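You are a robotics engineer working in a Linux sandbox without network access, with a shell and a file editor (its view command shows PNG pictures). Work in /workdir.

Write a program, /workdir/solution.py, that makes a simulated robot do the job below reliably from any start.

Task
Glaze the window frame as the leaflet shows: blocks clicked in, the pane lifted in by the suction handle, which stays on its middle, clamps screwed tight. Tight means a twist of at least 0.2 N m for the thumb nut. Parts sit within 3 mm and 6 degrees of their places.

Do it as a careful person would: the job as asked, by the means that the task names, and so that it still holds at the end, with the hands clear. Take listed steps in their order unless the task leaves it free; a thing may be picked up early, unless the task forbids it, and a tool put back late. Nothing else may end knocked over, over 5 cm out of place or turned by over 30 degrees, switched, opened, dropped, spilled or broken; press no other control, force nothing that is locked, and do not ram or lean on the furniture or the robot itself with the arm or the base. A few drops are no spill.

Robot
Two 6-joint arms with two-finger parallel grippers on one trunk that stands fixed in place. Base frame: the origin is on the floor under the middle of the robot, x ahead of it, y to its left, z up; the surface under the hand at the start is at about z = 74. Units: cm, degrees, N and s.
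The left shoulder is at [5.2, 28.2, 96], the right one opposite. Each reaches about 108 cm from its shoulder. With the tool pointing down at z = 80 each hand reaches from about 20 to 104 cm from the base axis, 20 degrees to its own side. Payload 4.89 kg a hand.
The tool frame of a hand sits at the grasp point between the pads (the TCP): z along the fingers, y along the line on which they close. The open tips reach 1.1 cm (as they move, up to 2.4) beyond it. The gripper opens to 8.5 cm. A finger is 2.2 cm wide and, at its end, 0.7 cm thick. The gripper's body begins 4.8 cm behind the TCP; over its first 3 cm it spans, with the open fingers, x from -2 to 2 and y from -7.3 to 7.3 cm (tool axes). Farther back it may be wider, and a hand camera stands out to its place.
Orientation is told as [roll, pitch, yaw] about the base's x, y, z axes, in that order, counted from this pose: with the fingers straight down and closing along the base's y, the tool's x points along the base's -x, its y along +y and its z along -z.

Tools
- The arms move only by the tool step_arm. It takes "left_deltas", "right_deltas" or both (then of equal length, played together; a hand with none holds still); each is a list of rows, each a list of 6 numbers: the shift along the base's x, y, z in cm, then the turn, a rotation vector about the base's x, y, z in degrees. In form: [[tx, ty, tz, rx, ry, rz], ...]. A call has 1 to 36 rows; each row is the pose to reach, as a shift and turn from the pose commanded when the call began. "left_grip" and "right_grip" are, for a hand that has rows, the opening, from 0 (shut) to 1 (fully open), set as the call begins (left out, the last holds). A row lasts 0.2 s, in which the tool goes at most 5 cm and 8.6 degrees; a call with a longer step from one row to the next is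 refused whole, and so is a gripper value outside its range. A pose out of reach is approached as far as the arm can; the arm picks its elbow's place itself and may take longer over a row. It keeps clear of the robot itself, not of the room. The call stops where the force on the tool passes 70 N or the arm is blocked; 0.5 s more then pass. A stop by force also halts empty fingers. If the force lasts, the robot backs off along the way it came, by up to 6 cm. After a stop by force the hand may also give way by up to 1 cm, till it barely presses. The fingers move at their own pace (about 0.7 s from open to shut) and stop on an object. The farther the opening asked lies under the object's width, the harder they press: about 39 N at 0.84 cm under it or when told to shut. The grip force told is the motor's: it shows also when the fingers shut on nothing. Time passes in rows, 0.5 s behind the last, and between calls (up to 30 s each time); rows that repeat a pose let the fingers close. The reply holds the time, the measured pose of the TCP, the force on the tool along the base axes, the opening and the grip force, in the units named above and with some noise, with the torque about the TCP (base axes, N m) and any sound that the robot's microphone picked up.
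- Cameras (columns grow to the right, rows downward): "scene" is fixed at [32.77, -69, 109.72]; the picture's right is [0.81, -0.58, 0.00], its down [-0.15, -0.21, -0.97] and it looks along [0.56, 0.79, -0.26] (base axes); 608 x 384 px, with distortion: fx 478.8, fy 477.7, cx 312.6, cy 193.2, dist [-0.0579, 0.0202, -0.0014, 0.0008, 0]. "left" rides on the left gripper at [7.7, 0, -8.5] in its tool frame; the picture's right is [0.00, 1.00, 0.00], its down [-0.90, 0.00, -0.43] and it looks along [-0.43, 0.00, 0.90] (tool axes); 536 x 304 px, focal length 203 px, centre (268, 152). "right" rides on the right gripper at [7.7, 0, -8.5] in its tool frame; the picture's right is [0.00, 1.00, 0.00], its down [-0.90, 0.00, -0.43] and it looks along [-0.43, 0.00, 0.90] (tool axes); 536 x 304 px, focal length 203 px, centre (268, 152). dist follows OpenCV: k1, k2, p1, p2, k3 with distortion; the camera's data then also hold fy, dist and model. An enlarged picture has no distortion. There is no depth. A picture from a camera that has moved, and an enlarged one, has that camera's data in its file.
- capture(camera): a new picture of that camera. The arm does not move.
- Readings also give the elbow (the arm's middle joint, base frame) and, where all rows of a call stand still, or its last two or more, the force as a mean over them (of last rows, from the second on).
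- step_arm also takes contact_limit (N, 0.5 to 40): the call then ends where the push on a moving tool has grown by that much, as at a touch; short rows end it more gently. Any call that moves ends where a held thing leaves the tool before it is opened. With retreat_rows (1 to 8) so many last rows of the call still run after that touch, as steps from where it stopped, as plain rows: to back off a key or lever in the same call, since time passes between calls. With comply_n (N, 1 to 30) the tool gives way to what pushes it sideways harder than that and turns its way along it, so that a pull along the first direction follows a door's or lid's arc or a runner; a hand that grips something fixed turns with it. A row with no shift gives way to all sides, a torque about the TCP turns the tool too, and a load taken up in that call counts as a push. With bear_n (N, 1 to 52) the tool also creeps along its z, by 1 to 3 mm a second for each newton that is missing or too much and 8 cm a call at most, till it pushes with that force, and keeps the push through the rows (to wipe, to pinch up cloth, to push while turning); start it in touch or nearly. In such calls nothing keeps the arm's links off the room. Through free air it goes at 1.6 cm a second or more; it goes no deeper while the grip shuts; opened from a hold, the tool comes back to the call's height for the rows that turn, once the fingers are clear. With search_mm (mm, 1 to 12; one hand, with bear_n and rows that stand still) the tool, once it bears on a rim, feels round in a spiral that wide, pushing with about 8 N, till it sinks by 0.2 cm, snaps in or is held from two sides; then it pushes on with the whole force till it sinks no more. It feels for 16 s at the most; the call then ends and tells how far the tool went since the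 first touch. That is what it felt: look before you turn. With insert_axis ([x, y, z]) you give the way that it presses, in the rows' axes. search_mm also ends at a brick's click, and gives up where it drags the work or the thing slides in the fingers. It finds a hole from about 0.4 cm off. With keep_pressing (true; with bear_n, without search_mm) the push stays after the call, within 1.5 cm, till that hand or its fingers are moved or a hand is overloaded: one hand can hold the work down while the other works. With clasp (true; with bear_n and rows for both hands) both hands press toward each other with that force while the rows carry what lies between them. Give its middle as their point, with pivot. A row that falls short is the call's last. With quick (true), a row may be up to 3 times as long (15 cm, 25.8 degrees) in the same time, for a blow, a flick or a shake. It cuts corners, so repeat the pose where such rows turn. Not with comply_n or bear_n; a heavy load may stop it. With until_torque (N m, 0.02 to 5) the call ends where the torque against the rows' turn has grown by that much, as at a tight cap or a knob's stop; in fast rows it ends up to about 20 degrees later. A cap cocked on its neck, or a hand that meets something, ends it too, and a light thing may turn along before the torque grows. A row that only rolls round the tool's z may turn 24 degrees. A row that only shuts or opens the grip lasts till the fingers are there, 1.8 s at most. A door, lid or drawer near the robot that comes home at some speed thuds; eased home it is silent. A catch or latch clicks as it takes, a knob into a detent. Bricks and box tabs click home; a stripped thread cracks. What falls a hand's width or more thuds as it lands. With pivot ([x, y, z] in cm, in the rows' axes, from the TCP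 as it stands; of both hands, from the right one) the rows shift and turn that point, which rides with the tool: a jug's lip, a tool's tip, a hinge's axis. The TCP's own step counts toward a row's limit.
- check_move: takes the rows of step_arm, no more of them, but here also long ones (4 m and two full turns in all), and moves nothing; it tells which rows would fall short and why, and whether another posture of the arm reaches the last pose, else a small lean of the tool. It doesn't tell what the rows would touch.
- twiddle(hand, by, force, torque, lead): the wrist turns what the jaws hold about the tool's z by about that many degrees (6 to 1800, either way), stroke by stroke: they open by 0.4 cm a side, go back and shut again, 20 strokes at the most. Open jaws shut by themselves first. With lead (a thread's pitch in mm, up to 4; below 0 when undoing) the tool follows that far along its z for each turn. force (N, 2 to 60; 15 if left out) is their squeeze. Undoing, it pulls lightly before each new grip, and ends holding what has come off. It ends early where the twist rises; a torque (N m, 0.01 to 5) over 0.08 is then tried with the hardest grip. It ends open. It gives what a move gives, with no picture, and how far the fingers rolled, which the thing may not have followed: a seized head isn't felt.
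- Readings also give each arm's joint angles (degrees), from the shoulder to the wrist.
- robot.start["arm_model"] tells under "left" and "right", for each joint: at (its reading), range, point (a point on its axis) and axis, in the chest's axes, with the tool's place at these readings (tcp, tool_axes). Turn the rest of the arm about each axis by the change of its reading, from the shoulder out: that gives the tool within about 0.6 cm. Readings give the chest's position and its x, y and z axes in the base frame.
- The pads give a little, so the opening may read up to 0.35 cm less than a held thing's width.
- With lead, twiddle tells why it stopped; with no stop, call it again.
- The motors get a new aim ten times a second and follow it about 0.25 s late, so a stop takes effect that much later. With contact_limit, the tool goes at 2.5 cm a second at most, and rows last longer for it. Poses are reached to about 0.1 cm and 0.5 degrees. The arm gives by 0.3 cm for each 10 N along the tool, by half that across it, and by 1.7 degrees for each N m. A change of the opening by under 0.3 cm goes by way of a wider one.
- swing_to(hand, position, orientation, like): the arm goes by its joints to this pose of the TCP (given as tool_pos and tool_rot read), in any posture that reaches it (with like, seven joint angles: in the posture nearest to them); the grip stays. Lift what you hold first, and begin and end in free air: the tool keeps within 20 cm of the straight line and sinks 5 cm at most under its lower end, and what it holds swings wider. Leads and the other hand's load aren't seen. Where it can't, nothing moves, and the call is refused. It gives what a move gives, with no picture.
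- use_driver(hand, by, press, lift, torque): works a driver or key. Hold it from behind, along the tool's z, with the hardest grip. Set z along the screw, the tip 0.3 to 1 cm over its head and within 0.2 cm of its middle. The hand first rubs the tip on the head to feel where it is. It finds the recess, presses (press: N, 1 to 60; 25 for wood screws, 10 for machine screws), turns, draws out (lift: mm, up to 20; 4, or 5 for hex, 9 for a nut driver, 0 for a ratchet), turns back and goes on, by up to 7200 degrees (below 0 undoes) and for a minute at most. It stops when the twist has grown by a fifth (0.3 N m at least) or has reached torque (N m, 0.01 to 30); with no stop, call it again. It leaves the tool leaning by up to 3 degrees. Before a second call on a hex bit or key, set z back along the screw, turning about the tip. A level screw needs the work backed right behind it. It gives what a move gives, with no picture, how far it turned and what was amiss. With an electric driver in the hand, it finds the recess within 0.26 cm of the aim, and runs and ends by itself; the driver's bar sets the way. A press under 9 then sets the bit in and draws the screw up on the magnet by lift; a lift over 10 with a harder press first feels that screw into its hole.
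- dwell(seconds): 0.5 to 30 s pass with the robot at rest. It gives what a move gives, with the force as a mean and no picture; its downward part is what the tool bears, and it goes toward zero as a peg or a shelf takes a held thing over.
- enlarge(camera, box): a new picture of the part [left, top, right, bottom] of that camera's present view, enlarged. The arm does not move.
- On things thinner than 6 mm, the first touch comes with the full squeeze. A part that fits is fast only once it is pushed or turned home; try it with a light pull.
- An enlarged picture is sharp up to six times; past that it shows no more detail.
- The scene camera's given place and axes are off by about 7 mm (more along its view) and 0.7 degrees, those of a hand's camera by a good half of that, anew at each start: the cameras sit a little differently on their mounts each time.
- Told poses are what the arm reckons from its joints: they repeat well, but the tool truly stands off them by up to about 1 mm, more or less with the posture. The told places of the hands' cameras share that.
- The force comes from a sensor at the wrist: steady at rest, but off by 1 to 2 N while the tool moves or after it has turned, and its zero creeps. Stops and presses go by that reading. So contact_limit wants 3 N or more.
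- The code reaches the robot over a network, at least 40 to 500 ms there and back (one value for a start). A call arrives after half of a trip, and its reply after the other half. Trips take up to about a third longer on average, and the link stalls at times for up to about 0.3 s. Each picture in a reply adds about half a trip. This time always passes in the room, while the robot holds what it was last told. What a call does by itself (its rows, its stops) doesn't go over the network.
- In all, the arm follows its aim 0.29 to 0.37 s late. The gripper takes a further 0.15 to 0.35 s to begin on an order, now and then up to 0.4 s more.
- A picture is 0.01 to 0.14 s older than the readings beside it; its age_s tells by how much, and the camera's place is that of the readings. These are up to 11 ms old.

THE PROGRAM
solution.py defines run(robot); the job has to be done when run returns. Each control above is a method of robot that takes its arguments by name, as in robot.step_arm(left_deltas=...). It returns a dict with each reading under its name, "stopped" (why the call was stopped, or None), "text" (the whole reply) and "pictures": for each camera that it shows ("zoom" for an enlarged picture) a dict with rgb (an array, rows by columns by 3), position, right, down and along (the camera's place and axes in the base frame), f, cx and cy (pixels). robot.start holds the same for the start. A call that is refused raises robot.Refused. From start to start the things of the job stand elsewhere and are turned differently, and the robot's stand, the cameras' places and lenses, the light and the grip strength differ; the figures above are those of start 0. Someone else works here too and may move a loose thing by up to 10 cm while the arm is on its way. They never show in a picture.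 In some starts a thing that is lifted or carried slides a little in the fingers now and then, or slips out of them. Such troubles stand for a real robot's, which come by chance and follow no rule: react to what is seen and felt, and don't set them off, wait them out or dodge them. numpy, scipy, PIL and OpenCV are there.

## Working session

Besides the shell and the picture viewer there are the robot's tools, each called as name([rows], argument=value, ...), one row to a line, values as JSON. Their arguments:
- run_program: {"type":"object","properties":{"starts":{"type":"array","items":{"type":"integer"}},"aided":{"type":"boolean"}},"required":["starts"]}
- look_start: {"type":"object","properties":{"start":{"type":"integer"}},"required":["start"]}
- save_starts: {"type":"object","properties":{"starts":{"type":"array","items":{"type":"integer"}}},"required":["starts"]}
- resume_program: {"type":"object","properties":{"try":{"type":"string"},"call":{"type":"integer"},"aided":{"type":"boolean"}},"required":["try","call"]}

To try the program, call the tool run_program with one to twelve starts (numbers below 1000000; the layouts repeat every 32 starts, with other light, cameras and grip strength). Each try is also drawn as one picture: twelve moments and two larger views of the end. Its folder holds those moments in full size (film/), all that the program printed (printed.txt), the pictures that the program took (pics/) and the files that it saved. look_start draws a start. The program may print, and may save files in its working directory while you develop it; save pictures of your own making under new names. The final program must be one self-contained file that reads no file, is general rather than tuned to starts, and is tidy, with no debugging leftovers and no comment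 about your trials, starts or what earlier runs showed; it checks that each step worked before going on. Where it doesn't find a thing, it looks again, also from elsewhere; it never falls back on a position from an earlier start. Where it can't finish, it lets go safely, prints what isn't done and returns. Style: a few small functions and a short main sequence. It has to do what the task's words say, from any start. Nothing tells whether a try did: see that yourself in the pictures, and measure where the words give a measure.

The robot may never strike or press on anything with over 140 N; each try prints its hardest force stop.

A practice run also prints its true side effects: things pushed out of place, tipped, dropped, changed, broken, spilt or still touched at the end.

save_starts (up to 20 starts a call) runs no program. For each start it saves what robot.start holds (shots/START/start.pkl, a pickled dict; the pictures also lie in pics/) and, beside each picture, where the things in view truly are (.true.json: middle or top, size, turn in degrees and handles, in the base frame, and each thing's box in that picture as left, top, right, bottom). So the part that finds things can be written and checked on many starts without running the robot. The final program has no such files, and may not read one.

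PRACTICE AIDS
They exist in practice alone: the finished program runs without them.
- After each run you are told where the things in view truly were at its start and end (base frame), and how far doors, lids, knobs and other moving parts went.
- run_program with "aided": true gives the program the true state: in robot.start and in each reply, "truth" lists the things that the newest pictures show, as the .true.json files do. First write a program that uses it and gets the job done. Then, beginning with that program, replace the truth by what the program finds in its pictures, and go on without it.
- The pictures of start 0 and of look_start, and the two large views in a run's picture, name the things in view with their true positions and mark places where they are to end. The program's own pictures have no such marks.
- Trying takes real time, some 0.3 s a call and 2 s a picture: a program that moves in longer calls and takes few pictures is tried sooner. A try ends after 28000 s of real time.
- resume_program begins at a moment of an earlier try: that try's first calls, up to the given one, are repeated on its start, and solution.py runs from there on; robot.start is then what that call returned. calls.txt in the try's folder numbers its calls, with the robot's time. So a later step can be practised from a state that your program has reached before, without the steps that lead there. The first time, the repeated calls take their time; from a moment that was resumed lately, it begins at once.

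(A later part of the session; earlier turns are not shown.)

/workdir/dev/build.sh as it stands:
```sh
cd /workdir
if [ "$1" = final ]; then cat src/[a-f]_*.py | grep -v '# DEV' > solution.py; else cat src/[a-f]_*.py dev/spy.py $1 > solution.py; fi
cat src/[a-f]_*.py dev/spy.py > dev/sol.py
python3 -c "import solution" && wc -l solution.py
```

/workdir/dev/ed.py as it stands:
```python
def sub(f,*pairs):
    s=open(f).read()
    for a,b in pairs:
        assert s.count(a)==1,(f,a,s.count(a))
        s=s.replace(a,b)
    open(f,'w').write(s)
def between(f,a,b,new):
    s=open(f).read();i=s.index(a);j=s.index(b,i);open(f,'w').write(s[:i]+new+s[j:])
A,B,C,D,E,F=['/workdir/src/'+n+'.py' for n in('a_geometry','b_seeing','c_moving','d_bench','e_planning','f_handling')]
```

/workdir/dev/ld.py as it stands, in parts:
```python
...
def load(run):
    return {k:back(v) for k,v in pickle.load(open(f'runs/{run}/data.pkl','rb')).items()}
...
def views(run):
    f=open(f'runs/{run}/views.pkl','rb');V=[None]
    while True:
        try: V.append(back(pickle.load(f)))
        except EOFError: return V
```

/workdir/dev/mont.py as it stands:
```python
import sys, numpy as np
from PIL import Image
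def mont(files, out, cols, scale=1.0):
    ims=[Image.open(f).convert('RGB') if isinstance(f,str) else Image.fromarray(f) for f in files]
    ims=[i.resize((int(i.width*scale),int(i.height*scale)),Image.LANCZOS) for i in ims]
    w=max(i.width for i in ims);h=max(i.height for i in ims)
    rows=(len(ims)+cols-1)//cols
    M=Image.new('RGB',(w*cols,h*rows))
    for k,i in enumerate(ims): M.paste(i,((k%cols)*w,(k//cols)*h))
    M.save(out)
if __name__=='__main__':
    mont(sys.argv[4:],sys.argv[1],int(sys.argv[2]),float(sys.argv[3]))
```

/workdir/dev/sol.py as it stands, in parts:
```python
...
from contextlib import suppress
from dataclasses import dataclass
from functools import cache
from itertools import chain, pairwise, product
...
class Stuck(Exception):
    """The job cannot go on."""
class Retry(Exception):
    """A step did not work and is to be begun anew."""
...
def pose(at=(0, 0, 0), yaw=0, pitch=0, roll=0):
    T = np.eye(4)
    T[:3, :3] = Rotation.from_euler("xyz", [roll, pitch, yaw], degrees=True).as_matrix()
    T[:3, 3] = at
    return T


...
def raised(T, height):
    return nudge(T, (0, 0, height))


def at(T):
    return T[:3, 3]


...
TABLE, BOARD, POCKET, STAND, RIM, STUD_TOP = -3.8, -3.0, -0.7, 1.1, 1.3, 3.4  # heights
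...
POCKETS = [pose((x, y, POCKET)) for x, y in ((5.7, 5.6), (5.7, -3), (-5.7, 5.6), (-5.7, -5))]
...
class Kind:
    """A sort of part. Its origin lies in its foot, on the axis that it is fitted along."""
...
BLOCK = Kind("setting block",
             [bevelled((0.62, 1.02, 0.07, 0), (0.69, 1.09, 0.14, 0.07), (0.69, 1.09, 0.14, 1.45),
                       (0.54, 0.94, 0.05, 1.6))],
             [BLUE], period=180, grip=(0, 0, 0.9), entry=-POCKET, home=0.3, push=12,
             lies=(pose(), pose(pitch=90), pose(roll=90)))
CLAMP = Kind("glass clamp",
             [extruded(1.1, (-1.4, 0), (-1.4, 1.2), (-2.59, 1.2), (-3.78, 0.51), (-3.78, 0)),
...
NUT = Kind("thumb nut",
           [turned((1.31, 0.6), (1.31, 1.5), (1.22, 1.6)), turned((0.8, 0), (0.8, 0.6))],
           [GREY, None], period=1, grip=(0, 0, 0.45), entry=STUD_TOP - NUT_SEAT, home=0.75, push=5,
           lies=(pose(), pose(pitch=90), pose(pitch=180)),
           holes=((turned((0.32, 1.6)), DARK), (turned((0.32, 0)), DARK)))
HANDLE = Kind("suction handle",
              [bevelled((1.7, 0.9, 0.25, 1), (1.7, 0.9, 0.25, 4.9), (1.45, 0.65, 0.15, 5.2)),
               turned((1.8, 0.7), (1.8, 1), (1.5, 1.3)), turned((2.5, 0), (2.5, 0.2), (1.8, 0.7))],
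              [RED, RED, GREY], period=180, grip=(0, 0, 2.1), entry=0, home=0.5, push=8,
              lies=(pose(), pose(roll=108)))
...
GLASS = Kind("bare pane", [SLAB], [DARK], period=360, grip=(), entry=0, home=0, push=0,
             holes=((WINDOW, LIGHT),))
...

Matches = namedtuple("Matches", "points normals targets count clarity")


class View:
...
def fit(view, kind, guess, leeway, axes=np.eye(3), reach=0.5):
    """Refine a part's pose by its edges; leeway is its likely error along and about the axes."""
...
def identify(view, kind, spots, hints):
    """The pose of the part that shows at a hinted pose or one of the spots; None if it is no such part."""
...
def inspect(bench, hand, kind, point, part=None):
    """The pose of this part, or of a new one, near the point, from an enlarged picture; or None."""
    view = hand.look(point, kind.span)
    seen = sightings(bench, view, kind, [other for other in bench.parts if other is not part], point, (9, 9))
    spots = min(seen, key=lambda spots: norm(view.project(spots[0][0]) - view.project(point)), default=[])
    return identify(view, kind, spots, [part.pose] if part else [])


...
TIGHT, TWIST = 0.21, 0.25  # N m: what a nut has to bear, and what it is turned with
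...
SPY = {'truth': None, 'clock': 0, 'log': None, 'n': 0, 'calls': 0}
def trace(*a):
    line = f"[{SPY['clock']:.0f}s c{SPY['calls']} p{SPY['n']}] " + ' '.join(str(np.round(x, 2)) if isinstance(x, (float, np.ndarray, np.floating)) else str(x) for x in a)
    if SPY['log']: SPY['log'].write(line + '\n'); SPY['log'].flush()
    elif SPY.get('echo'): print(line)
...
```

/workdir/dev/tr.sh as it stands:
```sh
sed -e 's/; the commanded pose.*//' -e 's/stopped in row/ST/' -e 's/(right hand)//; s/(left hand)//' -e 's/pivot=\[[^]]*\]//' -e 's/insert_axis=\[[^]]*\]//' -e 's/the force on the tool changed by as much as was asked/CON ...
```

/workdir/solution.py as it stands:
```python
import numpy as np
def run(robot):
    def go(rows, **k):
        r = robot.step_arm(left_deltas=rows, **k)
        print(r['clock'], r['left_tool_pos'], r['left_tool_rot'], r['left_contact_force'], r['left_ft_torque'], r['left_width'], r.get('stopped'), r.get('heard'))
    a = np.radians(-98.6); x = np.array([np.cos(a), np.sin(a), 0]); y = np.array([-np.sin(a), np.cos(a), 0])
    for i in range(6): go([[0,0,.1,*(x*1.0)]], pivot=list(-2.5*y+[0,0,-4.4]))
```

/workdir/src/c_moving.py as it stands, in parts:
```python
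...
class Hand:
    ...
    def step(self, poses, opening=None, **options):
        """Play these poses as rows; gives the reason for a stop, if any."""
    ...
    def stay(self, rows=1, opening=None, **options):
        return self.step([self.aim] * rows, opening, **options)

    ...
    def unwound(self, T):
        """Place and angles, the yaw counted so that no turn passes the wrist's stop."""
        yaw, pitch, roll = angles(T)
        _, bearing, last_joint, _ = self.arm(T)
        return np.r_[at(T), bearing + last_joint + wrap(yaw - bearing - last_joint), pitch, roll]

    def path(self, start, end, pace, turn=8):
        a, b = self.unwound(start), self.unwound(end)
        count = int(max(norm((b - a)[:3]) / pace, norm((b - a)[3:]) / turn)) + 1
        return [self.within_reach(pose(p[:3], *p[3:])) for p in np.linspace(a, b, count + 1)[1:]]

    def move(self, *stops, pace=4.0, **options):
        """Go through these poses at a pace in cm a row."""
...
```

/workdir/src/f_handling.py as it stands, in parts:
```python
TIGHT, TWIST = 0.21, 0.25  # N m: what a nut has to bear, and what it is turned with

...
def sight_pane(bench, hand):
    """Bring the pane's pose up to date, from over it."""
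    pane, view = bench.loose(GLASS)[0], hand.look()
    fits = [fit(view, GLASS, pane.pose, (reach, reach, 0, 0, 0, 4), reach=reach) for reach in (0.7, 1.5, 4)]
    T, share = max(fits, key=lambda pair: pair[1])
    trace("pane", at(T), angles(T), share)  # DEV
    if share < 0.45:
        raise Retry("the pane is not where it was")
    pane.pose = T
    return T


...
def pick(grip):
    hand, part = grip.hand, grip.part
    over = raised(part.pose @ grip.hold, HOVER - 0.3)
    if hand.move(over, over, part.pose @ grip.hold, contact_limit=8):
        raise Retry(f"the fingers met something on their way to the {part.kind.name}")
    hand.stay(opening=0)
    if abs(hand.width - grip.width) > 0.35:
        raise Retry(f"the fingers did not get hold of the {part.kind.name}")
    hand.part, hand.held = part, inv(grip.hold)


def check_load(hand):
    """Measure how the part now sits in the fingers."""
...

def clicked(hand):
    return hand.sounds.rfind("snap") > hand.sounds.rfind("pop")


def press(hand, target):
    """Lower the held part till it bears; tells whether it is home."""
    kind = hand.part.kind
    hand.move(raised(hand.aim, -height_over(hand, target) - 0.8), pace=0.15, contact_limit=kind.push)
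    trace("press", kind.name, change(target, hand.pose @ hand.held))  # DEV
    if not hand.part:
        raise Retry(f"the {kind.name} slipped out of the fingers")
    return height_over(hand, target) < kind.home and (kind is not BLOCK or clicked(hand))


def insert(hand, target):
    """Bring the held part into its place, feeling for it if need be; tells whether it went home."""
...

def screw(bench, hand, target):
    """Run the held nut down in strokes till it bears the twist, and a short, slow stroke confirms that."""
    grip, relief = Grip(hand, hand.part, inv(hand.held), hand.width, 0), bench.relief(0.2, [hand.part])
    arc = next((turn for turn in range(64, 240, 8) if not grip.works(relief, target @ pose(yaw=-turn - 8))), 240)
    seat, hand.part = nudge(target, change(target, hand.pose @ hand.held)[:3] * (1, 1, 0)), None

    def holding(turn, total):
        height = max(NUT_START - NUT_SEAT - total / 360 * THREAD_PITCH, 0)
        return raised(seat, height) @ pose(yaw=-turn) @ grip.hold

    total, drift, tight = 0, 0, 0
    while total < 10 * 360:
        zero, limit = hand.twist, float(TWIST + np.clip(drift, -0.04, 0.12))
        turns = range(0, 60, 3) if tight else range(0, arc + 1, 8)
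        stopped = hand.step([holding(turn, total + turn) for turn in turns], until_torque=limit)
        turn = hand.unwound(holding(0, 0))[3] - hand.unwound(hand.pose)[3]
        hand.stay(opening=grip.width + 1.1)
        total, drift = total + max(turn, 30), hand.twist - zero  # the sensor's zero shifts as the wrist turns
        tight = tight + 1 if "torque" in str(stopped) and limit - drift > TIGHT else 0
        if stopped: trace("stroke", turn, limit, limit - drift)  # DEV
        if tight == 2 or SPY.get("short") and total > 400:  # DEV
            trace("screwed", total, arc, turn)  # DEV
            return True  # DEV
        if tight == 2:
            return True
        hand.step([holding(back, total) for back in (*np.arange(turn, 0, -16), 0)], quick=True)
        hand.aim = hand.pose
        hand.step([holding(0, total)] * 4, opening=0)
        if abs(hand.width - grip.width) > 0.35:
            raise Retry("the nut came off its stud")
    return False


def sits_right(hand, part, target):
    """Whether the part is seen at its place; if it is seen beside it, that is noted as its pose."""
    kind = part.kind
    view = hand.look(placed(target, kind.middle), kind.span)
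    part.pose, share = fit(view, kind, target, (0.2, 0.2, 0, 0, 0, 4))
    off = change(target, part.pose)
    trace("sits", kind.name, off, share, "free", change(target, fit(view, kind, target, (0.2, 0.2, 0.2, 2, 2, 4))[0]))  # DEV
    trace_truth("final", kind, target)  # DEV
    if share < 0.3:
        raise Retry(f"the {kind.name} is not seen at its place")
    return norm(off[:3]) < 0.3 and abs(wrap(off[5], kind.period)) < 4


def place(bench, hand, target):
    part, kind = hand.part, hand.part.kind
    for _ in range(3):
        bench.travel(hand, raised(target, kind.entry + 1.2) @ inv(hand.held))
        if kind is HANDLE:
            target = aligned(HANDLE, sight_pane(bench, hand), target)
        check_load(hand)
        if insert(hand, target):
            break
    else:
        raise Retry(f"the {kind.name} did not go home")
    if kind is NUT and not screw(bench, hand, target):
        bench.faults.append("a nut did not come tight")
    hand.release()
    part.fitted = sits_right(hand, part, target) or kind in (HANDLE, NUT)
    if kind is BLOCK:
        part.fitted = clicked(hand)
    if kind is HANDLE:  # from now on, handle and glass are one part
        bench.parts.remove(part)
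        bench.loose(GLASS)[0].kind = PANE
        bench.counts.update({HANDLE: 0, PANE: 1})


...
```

```bash
cd /workdir && cat > tmp/e.py <<'EOF'
import sys;sys.path.insert(0,'dev')
from ed import *
sub(A,('from dataclasses import dataclass\n','from dataclasses import dataclass, replace\n'),
('''CLAMP = Kind(''','''SUNK_BLOCK = replace(BLOCK, pieces=[BLOCK.corners.clip((-9, -9, -POCKET))])  # what shows of it in a pocket
CLAMP = Kind('''))
sub(D,('''    return identify(view, kind, spots, [part.pose] if part else [])
''','''    pocket = min((bench.frame @ pocket for pocket in POCKETS), key=lambda T: norm(at(T) - point))
    if kind is BLOCK and norm(at(pocket) - point) < 4:
        T, share = fit(view, SUNK_BLOCK, pocket, SNUG)
        trace("pocket", share)  # DEV
        if share > 0.8:
            return T
    return identify(view, kind, spots, [part.pose] if part else [])
'''))
sub(B,('''Matches = namedtuple("Matches", "points normals targets count clarity")
''','''Matches = namedtuple("Matches", "points normals targets count clarity")
SNUG = (0.2, 0.2, 0, 0, 0, 4)  # the leeway of a part in its place
'''))
sub(F,('''    hand.part, hand.held = part, inv(grip.hold)
''','''    hand.part, hand.held = part, inv(grip.hold)
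    if hand.move(raised(hand.aim, 2), pace=0.6):  # straight up, as the suction cup may cling to the table
        raise Retry(f"the {part.kind.name} did not come up")
'''),
('''def clicked(hand):
    return hand.sounds.rfind("snap") > hand.sounds.rfind("pop")


''',''),
(''' < kind.home and (kind is not BLOCK or clicked(hand))''',''' < kind.home'''),
('''def screw(bench''','''def click_in(hand):
    """Push the block under the hand with the shut fingertips, unless or until it is heard to be fast."""
    over = hand.aim
    for force in (12, 16, 20, 25, 30):
        if hand.sounds.rfind("snap") > hand.sounds.rfind("pop"):
            return
        hand.stay(opening=0)
        hand.move(raised(over, -2.3))
        hand.move(raised(over, -4), pace=0.15, contact_limit=force)
        hand.move(over)
    raise Retry("the setting block did not click")


def screw(bench'''),
('''    part.pose, share = fit(view, kind, target, (0.2, 0.2, 0, 0, 0, 4))''','''    part.pose, share = fit(view, SUNK_BLOCK if kind is BLOCK else kind, target, SNUG)'''),
('''    part.fitted = sits_right(hand, part, target) or kind in (HANDLE, NUT)
    if kind is BLOCK:
        part.fitted = clicked(hand)
''','''    if kind is BLOCK:
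        click_in(hand)
    part.fitted = sits_right(hand, part, target) or kind in (BLOCK, HANDLE, NUT)
'''))
EOF
python3 tmp/e.py && sh dev/build.sh && cat > tmp/t.py <<'EOF'
import sys;sys.path.insert(0,'dev')
from ld import *
import re
for run in sorted(glob.glob('runs/01[89]*')):
    L=open(run+'/trace.txt').read().split('\n');V=None
    for l in L:
        m=re.match(r'\[\d+s c\d+ p(\d+)\] pane \[(.*?)\] \[(.*?)\] (.*)',l)
        if m:
            V=V or views(run[5:]);v=V[int(m[1])];p=np.array(m[2].split(),float)
            t=[t for t in v.truth if 'pane' in t['name']][0]['centre'];t=np.array(t)+(0,.7,.2)
            ld=[x for x in L if f'p{int(m[1])+1}]   TRUTH load' in x][0].split('est-true')[1].split('dyaw')[0]
            out=[]
            for zl in (0,.15):
                T,s=fit(v,GLASS,pose(p+(.3,.3,0),90),(1.5,1.5,zl,0,0,4),reach=1.5);out.append(f'{np.round(at(T)-t,2)} {s:.2f}')
            print(run[5:],*out,'load',ld,sep=' | ')
V=views('019_start105')
for i in (39,40,41,42,43,86,87,88,89,90):
    print(i,round(fit(V[i],SUNK_BLOCK,pose((74.81,-4.94,77.12)),SNUG)[1],2),end='; ')
V=views('018_start68')
for i in range(77,84):
    print(i,round(fit(V[i],SUNK_BLOCK,pose((86.2,5.55,77.14)),SNUG)[1],2),end='; ')
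EOF
python3 tmp/t.py
```

```text
1244 solution.py
018_start64 | [-0.01 -0.09  0.  ] 0.86 | [-0.01 -0.08  0.01] 0.86 | load |  [ 0.01  0.04 -0.01] 
018_start65 | [-0.09 -0.08  0.  ] 0.72 | [-0.1 -0.1 -0.1] 0.82 | load |  [-0.05  0.06 -0.05] 
018_start66 | [-0.02 -0.05  0.  ] 0.86 | [-0.01 -0.04  0.02] 0.86 | load |  [-0.02  0.11  0.08] 
018_start69 | [-0.02 -0.21  0.  ] 0.86 | [-0.02 -0.21 -0.05] 0.88 | load |  [ 0.01 -0.04  0.04] 
018_start72 | [-0.02  0.07  0.  ] 0.83 | [-0.02  0.07 -0.02] 0.83 | load |  [-0.   -0.03  0.01] 
018_start79 | [ 0.62  0.19 -0.9 ] 0.41 | [0.06 0.03 0.03] 0.78 | load |  [ 0.03 -0.02  0.07] 
019_start101 | [-0.05 -0.05  0.  ] 0.87 | [-0.05 -0.06 -0.03] 0.86 | load |  [-0.07  0.03  0.04] 
019_start102 | [-0.02  0.14  0.  ] 0.72 | [-0.02  0.14  0.02] 0.72 | load |  [0.01 0.05 0.01] 
019_start103 | [-0.02 -0.14  0.  ] 0.87 | [-0.03 -0.16 -0.07] 0.86 | load |  [-0.04  0.01 -0.1 ] 
019_start104 | [-0.04 -0.01  0.  ] 0.75 | [-0.03 -0.01 -0.04] 0.75 | load |  [-0.05 -0.13 -0.04] 
019_start107 | [0.01 0.04 0.  ] 0.80 | [0.01 0.04 0.01] 0.80 | load |  [ 0.03 -0.04  0.07] 
019_start109 | [0.   0.06 0.  ] 0.73 | [ 0.01  0.06 -0.04] 0.73 | load |  [ 0.06 -0.04 -0.04] 
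019_start110 | [ 0.04 -0.11  0.  ] 0.88 | [ 0.04 -0.12 -0.05] 0.89 | load |  [ 0.09  0.04 -0.08] 
019_start96 | [ 0.01 -0.16  0.  ] 0.89 | [ 0.   -0.17 -0.07] 0.87 | load |  [ 0.03 -0.04 -0.04] 
019_start97 | [ 0.01 -0.09  0.  ] 0.83 | [ 0.01 -0.08  0.02] 0.86 | load |  [-0.01  0.01  0.05] 
019_start98 | [ 0.06 -0.15  0.  ] 0.86 | [ 0.05 -0.16 -0.05] 0.81 | load |  [0.08 0.01 0.01] 
019_start99 | [-0.06 -0.04  0.  ] 0.56 | [-0.03 -0.02 -0.14] 0.76 | load |  [ 0.02 -0.02 -0.11] 
39 0.81; 40 0.97; 41 0.97; 42 0.92; 43 0.86; 86 0.97; 87 0.92; 88 0.88; 89 0.97; 90 1.0; 77 0.25; 78 0.24; 79 0.21; 80 0.28; 81 0.21; 82 0.23; 83 0.17; 
```

```bash
cd /workdir && cat > tmp/e.py <<'EOF'
import sys;sys.path.insert(0,'dev')
from ed import *
sub(F,('(reach, reach, 0, 0, 0, 4)','(reach, reach, 0.15, 0, 0, 4)'),
('''    pane.pose = T
    return T
''','''    if T[2, 3] > bench.stand[2, 3] + 0.6:
        raise Stuck("the suction handle has stuck to the pane before it was set on its middle")
    pane.pose = T
    return T
'''))
EOF
python3 tmp/e.py && sh dev/build.sh; python3 -c "
import json;d=json.load(open('shots/0/pics/000_scene.true.json'));print({k:v for k,v in d.items() if k!='things'});[print(t) for t in d['things'][:3]]"; ls start0 start0/pics tmp | head -80
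```

```text
1246 solution.py
{'time_s': 0.0}
{'name': 'black-edged pane', 'centre': [84.5, 41.3, 78.7], 'size': [21.4, 15.0, 0.4], 'yaw': -90.0, 'tilt': 0, 'foot_top_z': [78.5, 78.9], 'box': [188, 179, 266, 204]}
{'name': 'suction handle', 'centre': [68.4, 34.9, 76.9], 'size': [5.0, 5.0, 5.2], 'yaw': 173.0, 'tilt': 0, 'foot_top_z': [74.3, 79.5], 'box': [169, 202, 191, 228]}
{'name': 'glass clamp', 'centre': [91.8, -17.5, 74.6], 'size': [2.2, 5.0, 1.2], 'yaw': 155.0, 'tilt': 0, 'foot_top_z': [74.0, 75.2], 'box': [406, 265, 429, 284]}
start0:
pics

start0/pics:
000_left.json
000_left.png
000_right.json
000_right.png
000_scene.json
000_scene.png

tmp:
d13.pkl
d13b.pkl
d13c.pkl
d13d.pkl
e.py
fit13.pkl
m.png
m1.png
m2.png
t.py
t.txt
```

View /workdir/runs/019_start107/film.png

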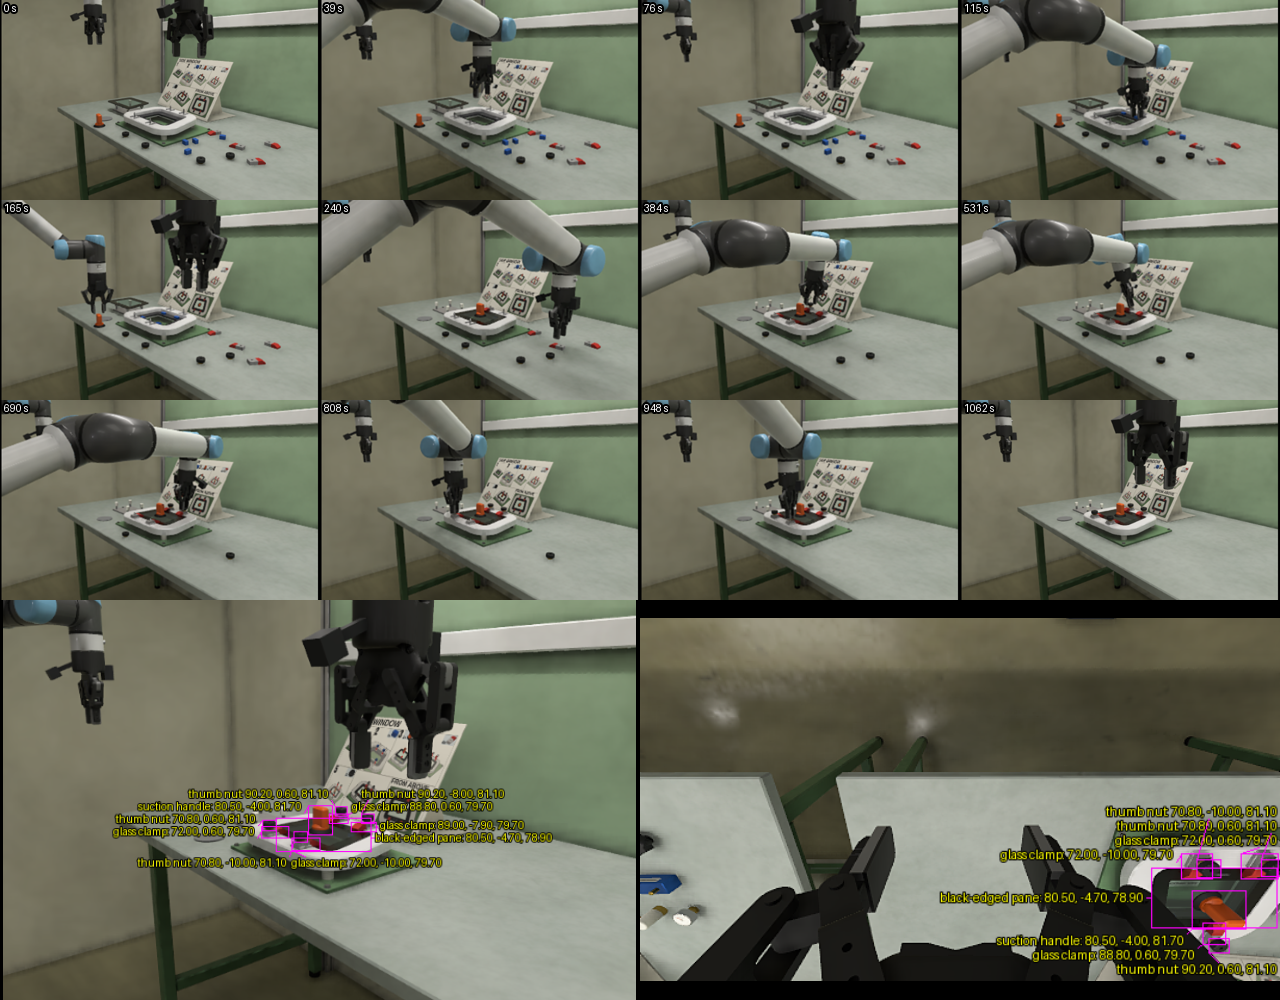

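```bash
cd /workdir && ls runs | head -8; ls runs/001*/pics runs/002*/pics | head -60; ls pics dev
```

```text
002_start0
003_start13
004_start13
005_start13
006_start13
007_start13
008_start13
009_start13
runs/002_start0/pics:
000_left.json
000_left.png
000_right.json
000_right.png
000_scene.json
000_scene.png
001_zoom.json
001_zoom.png
002_zoom.json
002_zoom.png
003_zoom.json
003_zoom.png
004_zoom.json
004_zoom.png
005_zoom.json
005_zoom.png
006_zoom.json
006_zoom.png
007_zoom.json
007_zoom.png
008_zoom.json
008_zoom.png
dev:
base.py
build.sh
collect.py
e20.py
e21.py
e22.py
ed.py
fall.py
fit0.py
ld.py
mont.py
pv.py
sol.py
spy.py
stats.py
t1.py
t10.py
t11.py
t12.py
t13.py
t14.py
t15.py
t2.py
t20.py
t21.py
t22.py
t23.py
t24.py
t25.py
t26.py
t3.py
t4.py
t5.py
t6.py
t7.py
t8.py
t9.py
tr.sh
x_drop.py
x_fall.py
x_rake.py

pics:ls: cannot access 'runs/001*/pics': No such file or directory
```

```bash
cd /workdir && python3 - <<'EOF'
import sys;sys.path.insert(0,'dev')
from mont import mont
import cv2,glob
ims=[cv2.imread(f)[:,:,::-1] for f in sorted(glob.glob('runs/002_start0/pics/00[1-8]_zoom.png'))]
print([i.shape for i in ims]);mont([cv2.resize(i,(608,384)) for i in ims],'tmp/m.png',3,1)
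EOF
```

```text
[(384, 608, 3), (384, 608, 3), (384, 608, 3), (384, 608, 3), (384, 608, 3), (384, 608, 3), (384, 608, 3), (384, 608, 3)]
```

View /workdir/tmp/m.png

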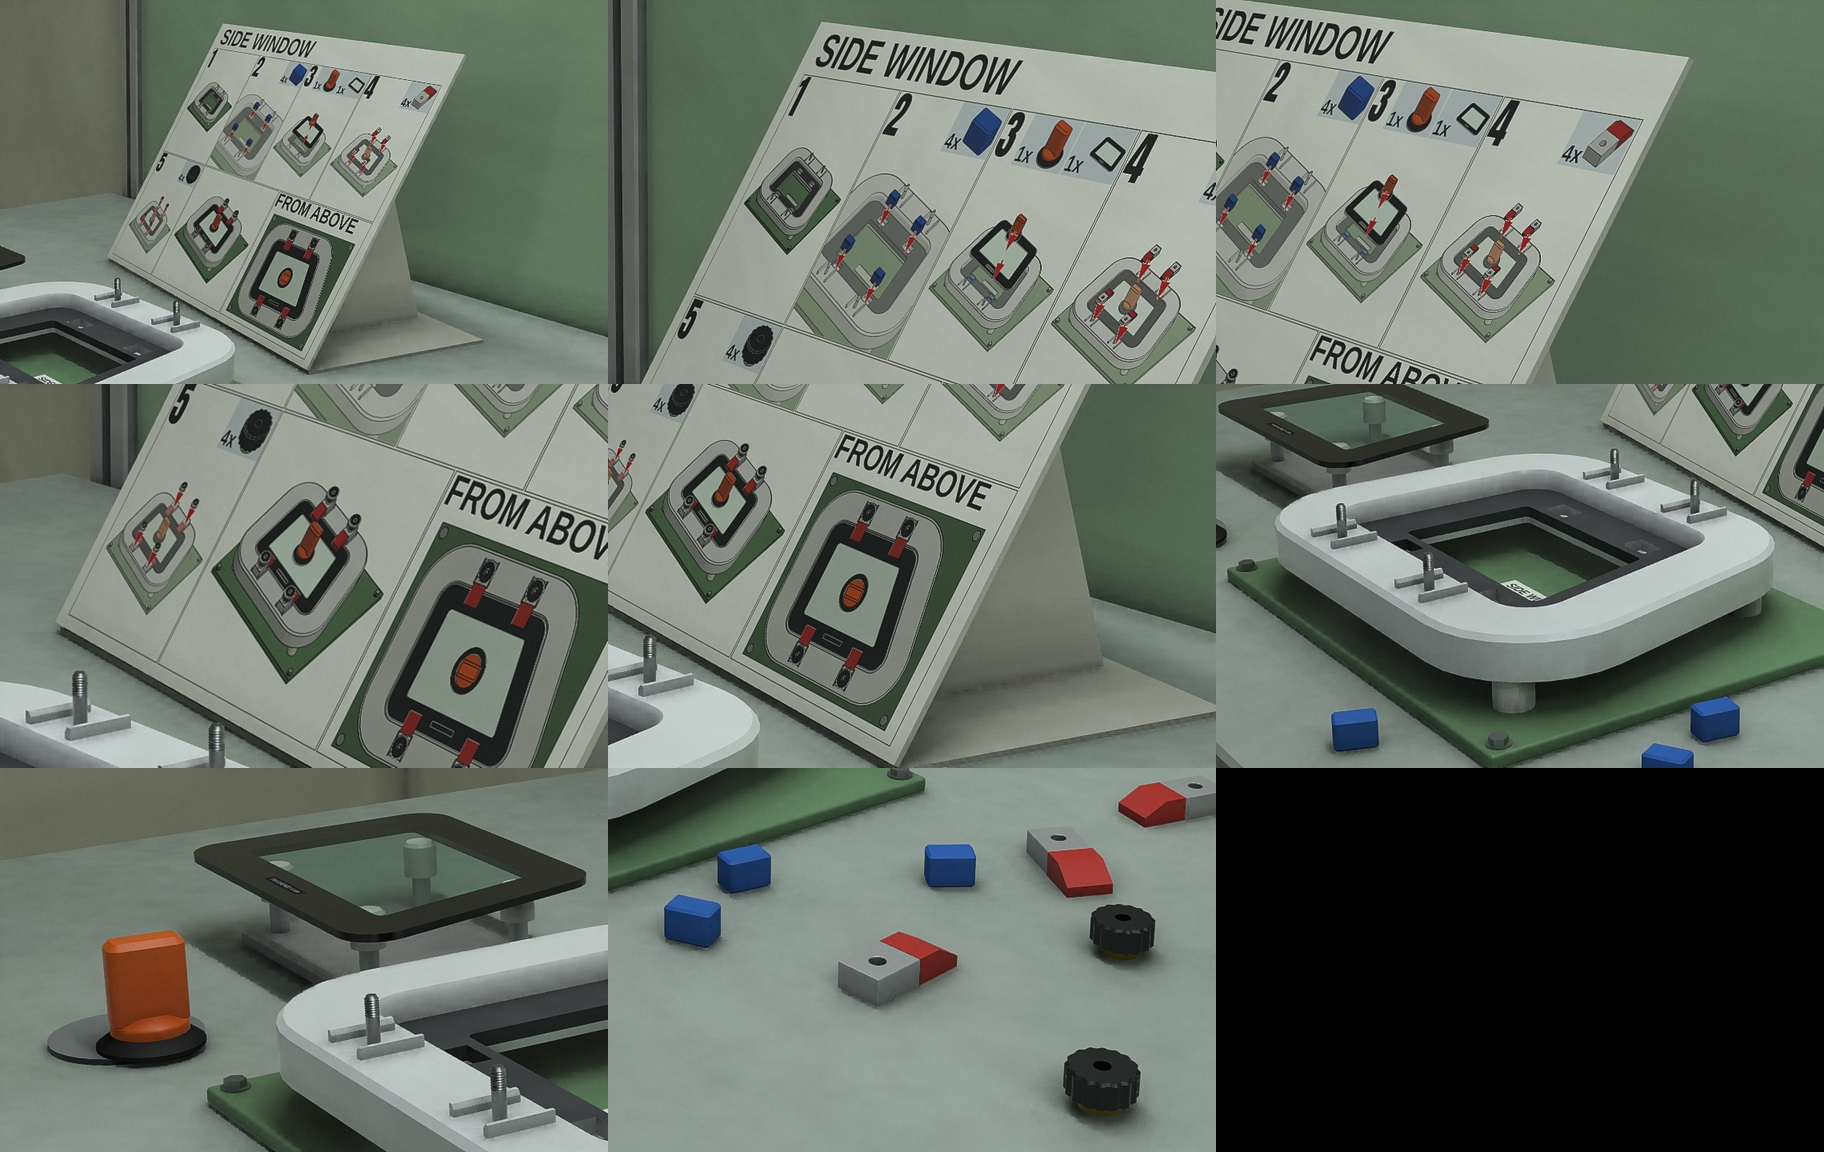

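```bash
cd /workdir && python3 - <<'EOF'
import cv2,numpy as np
im=cv2.imread('runs/002_start0/pics/005_zoom.png')
src=np.float32([(869-608,512-384),(908-608,527-384),(797-608,654-384),(843-608,678-384)])
k=30
def P(x,y): return (540-y*k,450-x*k)
dst=np.float32([P(9.7,5.6),P(9.7,-3),P(-9.7,5.6),P(-9.7,-5)])
o=cv2.warpPerspective(im,cv2.getPerspectiveTransform(src,dst),(1080,900),flags=cv2.INTER_CUBIC)
b,g,r=o.astype(float).transpose(2,0,1);m=(r>1.5*g)&(g>1.4*b)&(r>70);m[:330]=0;m[570:]=0
ys,xs=np.nonzero(m);print('handle x,y',(450-(ys.min()+ys.max())/2)/k,(540-(xs.min()+xs.max())/2)/k)
for p in list(dst)+[P(0,1),P(12.8,16.5),P(-12.8,16.5),P(12.8,-16.5),P(-12.8,-16.5)]: cv2.drawMarker(o,tuple(np.int32(p)),(0,255,255),0,20,1)
cv2.imwrite('tmp/m.png',o)
EOF
```

```text
handle x,y -0.11666666666666667 0.9333333333333333
```

View /workdir/tmp/m.png

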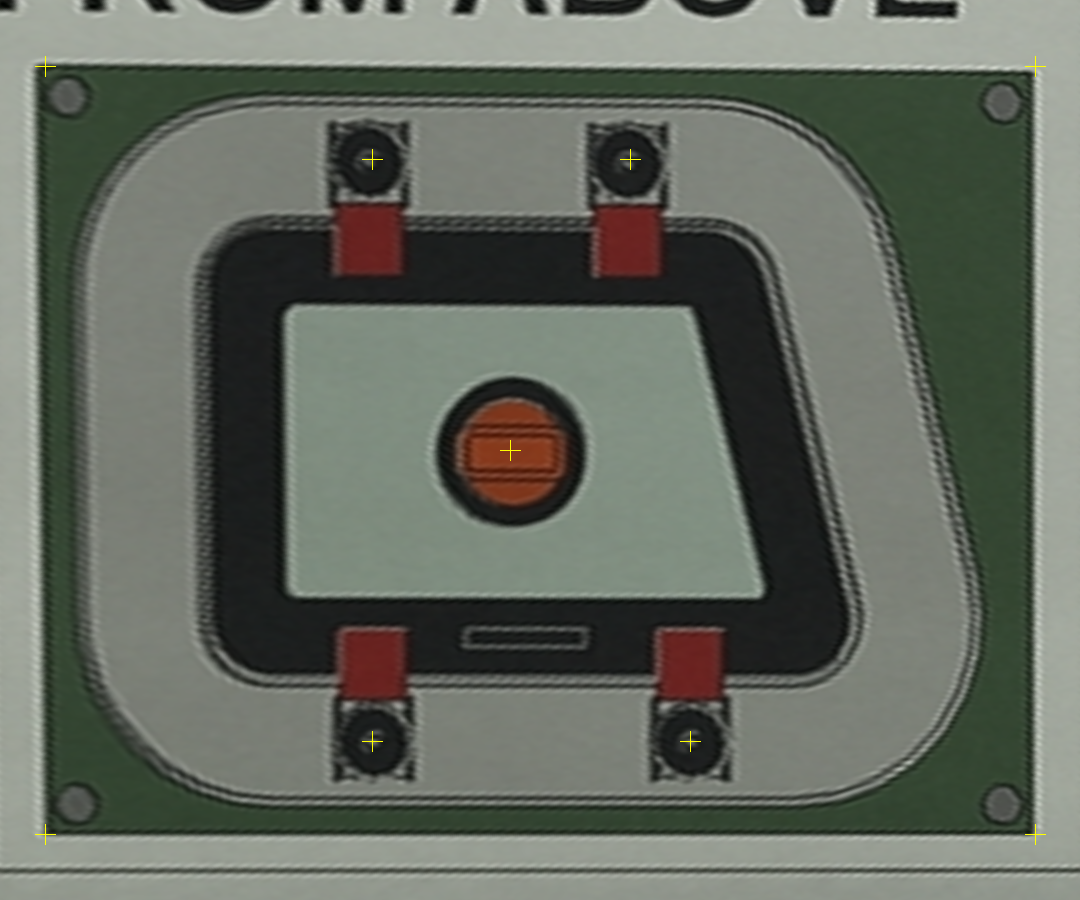

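```bash
cd /workdir && for s in 96 97 98 99 101 102 103 104 107 109 110; do echo -n "$s: "; grep -E '\] (stroke|screwed)' runs/019_start$s/trace.txt | awk '$4=="stroke"{printf "%d/%s ",$5,$7} $4=="screwed"{printf "=%d a%d | ",$5,$6}'; echo; done; sh dev/tr.sh 019_start96 | grep -v ' res ' | grep -B12 'screwed' | cut -c1-190 | head -28
```

```text
96: 11/0.2 15/0.22 19/0.32 =2250 a240 | 29/0.16 91/0.01 95/-0.1 95/-0.01 90/0.02 95/0.0 96/0.05 94/-0.01 91/0.0 91/-0.04 93/0.02 96/0.01 95/-0.07 93/0.06 92/0.06 94/-0.05 89/0.0 94/-0.01 95/0.04 95/0.0 95/0.0 64/0.15 42/0.28 43/0.27 =2252 a96 | 202/0.03 196/-0.01 199/0.04 200/0.02 215/0.04 195/0.0 200/0.03 199/0.0 211/-0.01 119/0.24 11/0.44 =2211 a240 | 203/0.0 208/0.01 214/0.01 206/0.02 214/-0.01 202/-0.01 209/0.04 212/0.02 204/0.02 91/0.31 3/0.33 =2238 a240 | 
97: 44/0.24 1/0.25 =2205 a112 | 119/-0.05 31/0.36 1/0.28 =2221 a120 | 153/0.14 111/0.28 6/0.32 =2217 a240 | 23/0.31 1/0.35 =2220 a240 | 
98: 58/0.33 1/0.4 =2202 a88 | 72/0.2 16/0.35 0/0.29 =2244 a96 | 8/0.22 6/0.21 10/0.25 11/0.25 =2280 a240 | 11/0.2 6/0.23 13/0.29 =2250 a240 | 
99: 51/0.34 0/0.34 =2192 a88 | 83/0.24 39/0.44 =2235 a96 | 17/0.26 188/0.3 9/0.23 =2225 a240 | 38/0.38 6/0.24 =2229 a240 | 
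101: 103/0.31 36/0.27 0/0.17 2/0.3 1/0.19 2/0.41 1/0.25 =2326 a104 | 20/0.2 29/0.34 1/0.31 =2251 a120 | 16/0.22 1/0.25 =2220 a240 | 144/-0.04 144/0.03 150/-0.1 136/0.04 148/-0.05 142/-0.02 141/0.04 148/-0.03 151/-0.02 146/0.05 142/0.02 147/-0.03 145/-0.01 87/0.35 0/0.41 =2231 a224 | 
102: 93/0.37 1/0.16 2/0.22 4/0.34 =2266 a104 | 47/0.26 1/0.19 2/0.3 0/0.26 =2266 a112 | 9/0.19 9/0.32 7/0.19 10/0.25 9/0.24 =2311 a240 | 13/0.21 14/0.15 23/0.49 0/0.3 =2280 a240 | 
103: 48/0.24 145/0.29 8/0.46 =2202 a240 | 63/0.2 9/0.33 10/0.33 =2236 a96 | 14/0.21 19/0.32 2/0.37 =2250 a240 | 15/0.21 4/0.25 20/0.36 =2250 a240 | 
104: 45/0.1 96/0.07 40/0.28 14/0.33 =2229 a96 | 50/0.33 17/0.33 =2209 a112 | 20/0.3 22/0.29 =2460 a240 | 23/0.27 1/0.34 =2220 a240 | 
107: 84/0.27 62/0.24 3/0.29 =2209 a104 | 103/0.25 15/0.32 =2213 a160 | 185/0.21 66/0.25 6/0.26 =2202 a240 | 91/0.21 161/0.23 14/0.36 =2203 a240 | 
109: 61/0.28 1/0.19 3/0.31 1/0.22 =2265 a96 | 44/0.18 3/0.31 5/0.26 =2234 a152 | 14/0.18 6/0.37 1/0.18 27/0.35 1/0.37 =2309 a240 | 9/0.26 1/0.26 =2220 a240 | 
110: 97/0.27 0/0.29 =2208 a104 | 39/0.23 5/0.35 =2201 a112 | 16/0.24 7/0.27 =2220 a240 | 11/0.17 9/0.23 3/0.41 =2252 a240 | 
[521s c219 p61]   . l [90.17,15.62,83.13] [-0.1,0.1,138.9] F [0.4,-0.2,-0.2] T [0.03,0.05,0.01] w 3.68 0.1 n=1 left_grip=0.43 
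[521s c219 p61] stroke 11.9 0.21 0.2
[522s c220 p61]   . l [90.18,15.63,83.13] [-0.1,0.1,150.8] F [0.0,-0.2,-0.4] T [0.03,-0.01,-0.01] w 3.68 0.0 n=2 
[524s c221 p61]   . l [90.17,15.64,83.12] [0.4,-0.2,149.8] F [0.3,1.1,-0.1] T [0.18,0.0,-0.03] w 2.64 24.0 n=4 left_grip=0.0 
[526s c222 p61]   . l [90.18,15.63,83.12] [0.2,-0.2,134.1] F [0.8,0.1,-0.4] T [-0.04,0.03,-0.25] w 2.55 23.8 ut=0.26 n=31 ST 4 : the torque grew by the amount asked
[527s c223 p61]   . l [90.18,15.63,83.12] [0.2,-0.2,134.8] F [-0.3,0.1,-0.2] T [-0.01,-0.04,0.01] w 3.68 0.1 n=1 left_grip=0.43 
[527s c223 p61] stroke 15.9 0.26 0.22
[528s c224 p61]   . l [90.17,15.64,83.1] [0.2,-0.2,150.6] F [0.2,0.0,0.2] T [-0.01,0.03,-0.01] w 3.68 0.1 n=2 
[530s c225 p61]   . l [90.18,15.61,83.13] [-0.2,0.1,150.0] F [0.6,0.8,-0.4] T [-0.08,0.02,0.03] w 2.64 23.7 n=4 left_grip=0.0 
[533s c226 p61]   . l [90.19,15.61,83.13] [-0.1,0.1,130.4] F [0.2,0.2,-0.1] T [-0.03,0.02,-0.26] w 2.55 24.2 ut=0.29 n=20 ST 9 : the torque grew by the amount asked
[534s c227 p61]   . l [90.19,15.61,83.13] [-0.1,0.1,131.1] F [-0.4,-0.4,-0.2] T [0.05,-0.06,0.0] w 3.68 0.0 n=1 left_grip=0.43 
[534s c227 p61] stroke 19.6 0.29 0.32
[534s c227 p61] screwed 2250.99 240 19.6
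--
[799s c333 p64]   . r [89.77,6.85,83.33] [0.2,-24.5,16.1] F [-0.3,-1.0,-0.1] T [0.27,-0.05,0.21] w 3.77 0.0 n=1 right_grip=0.44 
[799s c333 p64] stroke 64.07 0.37 0.15
[801s c334 p64]   . r [90.11,6.47,83.37] [0.0,-24.3,80.5] F [0.5,0.1,-0.1] T [0.01,0.06,0.03] w 3.8 0.0 n=6 
[802s c335 p64]   . r [90.12,6.45,83.3] [0.1,-24.5,79.9] F [2.5,0.3,0.2] T [0.02,0.3,0.01] w 2.55 23.6 n=4 right_grip=0.0 
[806s c336 p64]   . r [89.87,6.71,83.33] [-0.3,-24.7,37.7] F [-0.4,-1.3,-1.1] T [0.23,-0.01,-0.2] w 2.55 23.4 ut=0.37 n=13 ST 7 : the torque grew by the amount asked
[807s c337 p64]   . r [89.87,6.71,83.33] [-0.3,-24.7,38.5] F [0.1,-0.2,-0.7] T [0.15,-0.02,0.1] w 3.8 0.1 n=1 right_grip=0.44 
[807s c337 p64] stroke 42.27 0.37 0.28
[809s c338 p64]   . r [90.07,6.5,83.35] [0.0,-24.7,80.7] F [-0.9,-0.1,-0.8] T [0.07,-0.13,-0.06] w 3.77 0.0 n=4 
[810s c339 p64]   . r [90.13,6.5,83.45] [0.3,-24.0,80.2] F [-1.3,0.8,0.1] T [0.15,-0.05,0.02] w 2.64 23.6 n=4 right_grip=0.0 
[816s c340 p64]   . r [89.89,6.73,83.43] [0.2,-24.1,36.8] F [-3.0,-0.5,0.2] T [0.27,-0.07,-0.11] w 2.55 24.4 ut=0.34 n=20 ST 16 : the torque grew by the amount asked
[818s c341 p64]   . r [89.89,6.72,83.44] [0.2,-24.1,37.5] F [-0.2,0.0,0.2] T [0.1,-0.02,0.09] w 3.8 0.0 n=1 right_grip=0.44 
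[818s c341 p64] stroke 43.17 0.34 0.27
[818s c341 p64] screwed 2252.34 96 43.17
--
```

```bash
cd /workdir && cat > dev/tq.py <<'EOF'
import glob,re,sys,numpy as np
def nums(l): return [np.array(eval(x)) for x in re.findall(r'\[[-\d., ]+\]',l)[:4]]
for f in sorted(glob.glob(f'/workdir/runs/{sys.argv[1]}*/trace.txt')):
    L=[l for l in open(f) if '  . ' in l or 'screwed' in l];out=[];cur=[]
    for a,b in zip(L,L[1:]):
        if 'screwed' in a: out.append(' '.join(cur[-3:]));cur=[]
        elif 'torque grew' in a: cur.append('%.2f'%(nums(b)[3][2]-nums(a)[3][2]));g=re.findall(r' w [\d.]+ ([\d.]+)',a)[0]
    if out: print(f.split('/')[-2],'grip',g,' | '.join(out))
EOF
python3 dev/tq.py 019; sh dev/tr.sh 019_start104 | grep -v ' res ' | grep -B14 'screwed 2460' | cut -c1-190
```

```text
019_start101 grip 43.4 0.32 0.32 0.31 | 0.24 0.38 0.36 | 0.21 0.23 | -0.01 0.32 0.18
019_start102 grip 36.7 0.23 0.26 0.33 | 0.24 0.16 0.17 | 0.28 0.31 0.29 | 0.21 0.31 0.18
019_start103 grip 42.7 0.04 0.26 0.08 | 0.22 0.29 0.33 | 0.20 0.28 0.21 | 0.22 0.19 0.29
019_start104 grip 27.0 0.03 0.29 0.27 | 0.13 0.20 | 0.29 0.24 | 0.25 0.08
019_start107 grip 33.1 0.02 0.23 0.21 | 0.29 0.27 | 0.01 0.28 0.27 | 0.03 0.21 0.14
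019_start109 grip 35.6 0.26 0.27 0.29 | 0.28 0.21 0.22 | 0.22 0.34 0.27 | 0.21 0.23
019_start110 grip 39.6 0.22 0.25 | 0.25 0.21 | 0.20 0.19 | 0.20 0.23 0.28
019_start96 grip 23.4 0.21 0.26 0.26 | 0.20 0.30 0.20 | 0.02 0.21 0.17 | 0.03 0.33 0.25
019_start97 grip 41.0 0.25 0.27 | 0.02 0.37 0.32 | 0.02 0.25 0.17 | 0.33 0.19
019_start98 grip 35.9 0.25 0.21 | 0.25 0.29 0.33 | 0.19 0.25 0.23 | 0.19 0.17 0.24
019_start99 grip 43.0 0.33 0.29 | 0.31 0.20 | 0.02 0.26 0.21 | 0.36 0.33
[926s c407 p66]   . r [75.8,-4.31,83.31] [-0.2,0.1,175.4] F [0.6,0.2,-0.4] T [-0.05,0.1,-0.01] w 3.67 0.0 n=16 
[927s c408 p66]   . r [75.79,-4.33,83.26] [-0.3,-0.4,175.4] F [1.2,3.0,1.2] T [-0.05,0.14,-0.02] w 2.56 27.3 n=4 right_grip=0.0 
[934s c409 p66]   . r [75.81,-4.35,83.2] [-0.1,-0.8,-64.6] F [-2.6,-8.4,-2.2] T [1.18,-0.41,0.08] w 2.56 26.8 ut=0.21 n=31 
[935s c410 p66]   . r [75.81,-4.35,83.2] [-0.1,-0.8,-64.6] F [-2.1,-8.0,-2.4] T [1.14,-0.38,0.0] w 3.67 0.1 n=1 right_grip=0.43 
[939s c411 p66]   . r [75.8,-4.38,83.2] [0.0,-0.9,175.1] F [-0.9,-0.1,0.4] T [0.03,-0.13,0.01] w 3.67 0.0 n=16 
[941s c412 p66]   . r [75.78,-4.34,83.22] [-0.1,-0.4,175.1] F [-0.7,0.4,0.3] T [-0.01,-0.11,0.03] w 2.56 27.2 n=4 right_grip=0.0 
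[942s c413 p66]   . r [75.79,-4.33,83.21] [0.1,-0.3,154.4] F [0.6,-0.2,-0.1] T [0.11,0.02,-0.29] w 2.56 26.8 ut=0.27 n=31 ST 5 : the torque grew by the amount asked
[944s c414 p66]   . r [75.79,-4.33,83.22] [0.1,-0.3,155.2] F [-0.1,-0.7,-0.5] T [0.11,-0.01,0.0] w 3.67 0.1 n=1 right_grip=0.43 
[944s c414 p66] stroke 20.8 0.27 0.3
[945s c415 p66]   . r [75.79,-4.33,83.21] [0.1,-0.3,176.0] F [-0.1,0.2,-0.3] T [-0.04,0.0,0.01] w 3.67 0.0 n=3 
[947s c416 p66]   . r [75.77,-4.33,83.31] [0.1,-0.3,175.3] F [-1.5,-0.8,2.3] T [0.09,0.0,0.08] w 2.59 26.7 n=4 right_grip=0.0 
[950s c417 p66]   . r [75.75,-4.31,83.3] [0.1,-0.4,152.4] F [0.2,-0.4,-0.2] T [0.08,0.02,-0.23] w 2.56 26.7 ut=0.22 n=20 ST 11 : the torque grew by the amount asked
[951s c418 p66]   . r [75.74,-4.31,83.3] [0.1,-0.4,152.8] F [0.3,-0.8,-0.1] T [0.11,0.04,0.01] w 3.67 0.1 n=1 right_grip=0.43 
[951s c418 p66] stroke 22.8 0.22 0.29
[951s c418 p66] screwed 2460.66 240 22.8
```

```bash
cd /workdir && cat > tmp/e.py <<'EOF'
import sys;sys.path.insert(0,'dev')
from ed import *
sub(F,('''TIGHT, TWIST = 0.21, 0.25  # N m: what a nut has to bear, and what it is turned with''',
'''TIGHT, TWIST, FIRM = 0.21, 0.25, 0.37  # N m: what a nut has to bear, is run down with and is finished with'''),
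('''    """Run the held nut down in strokes till it bears the twist, and a short, slow stroke confirms that."""''',
'''    """Run the held nut down in strokes till it bears the twist twice running, then give it a firm last one."""'''))
between(F,'''    total, drift, tight = 0, 0, 0''','''        hand.step([holding(back''','''    total, drift, tight = 0, 0, 0
    while total < 10 * 360:
        zero, limit = hand.twist, FIRM if tight == 2 else float(TWIST + np.clip(drift, -0.04, 0.12))
        turns = range(0, 60, 3) if tight else range(0, arc + 1, 8)
        stopped = hand.step([holding(turn, total + turn) for turn in turns], until_torque=limit)
        turn = hand.unwound(holding(0, 0))[3] - hand.unwound(hand.pose)[3]
        hand.stay(opening=grip.width + 1.1)
        if tight == 2 or SPY.get("short") and total > 400:  # DEV
            trace("screwed", total, arc, turn, stopped is not None)  # DEV
            return True  # DEV
        if tight == 2:
            return True
        total, drift = total + max(turn, 30), hand.twist - zero  # the sensor's zero shifts as the wrist turns
        tight = tight + 1 if "torque" in str(stopped) and limit - drift > TIGHT else 0
        if stopped: trace("stroke", turn, limit, limit - drift)  # DEV
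''')
EOF
python3 tmp/e.py && sh dev/build.sh
```

```text
1246 solution.py
```

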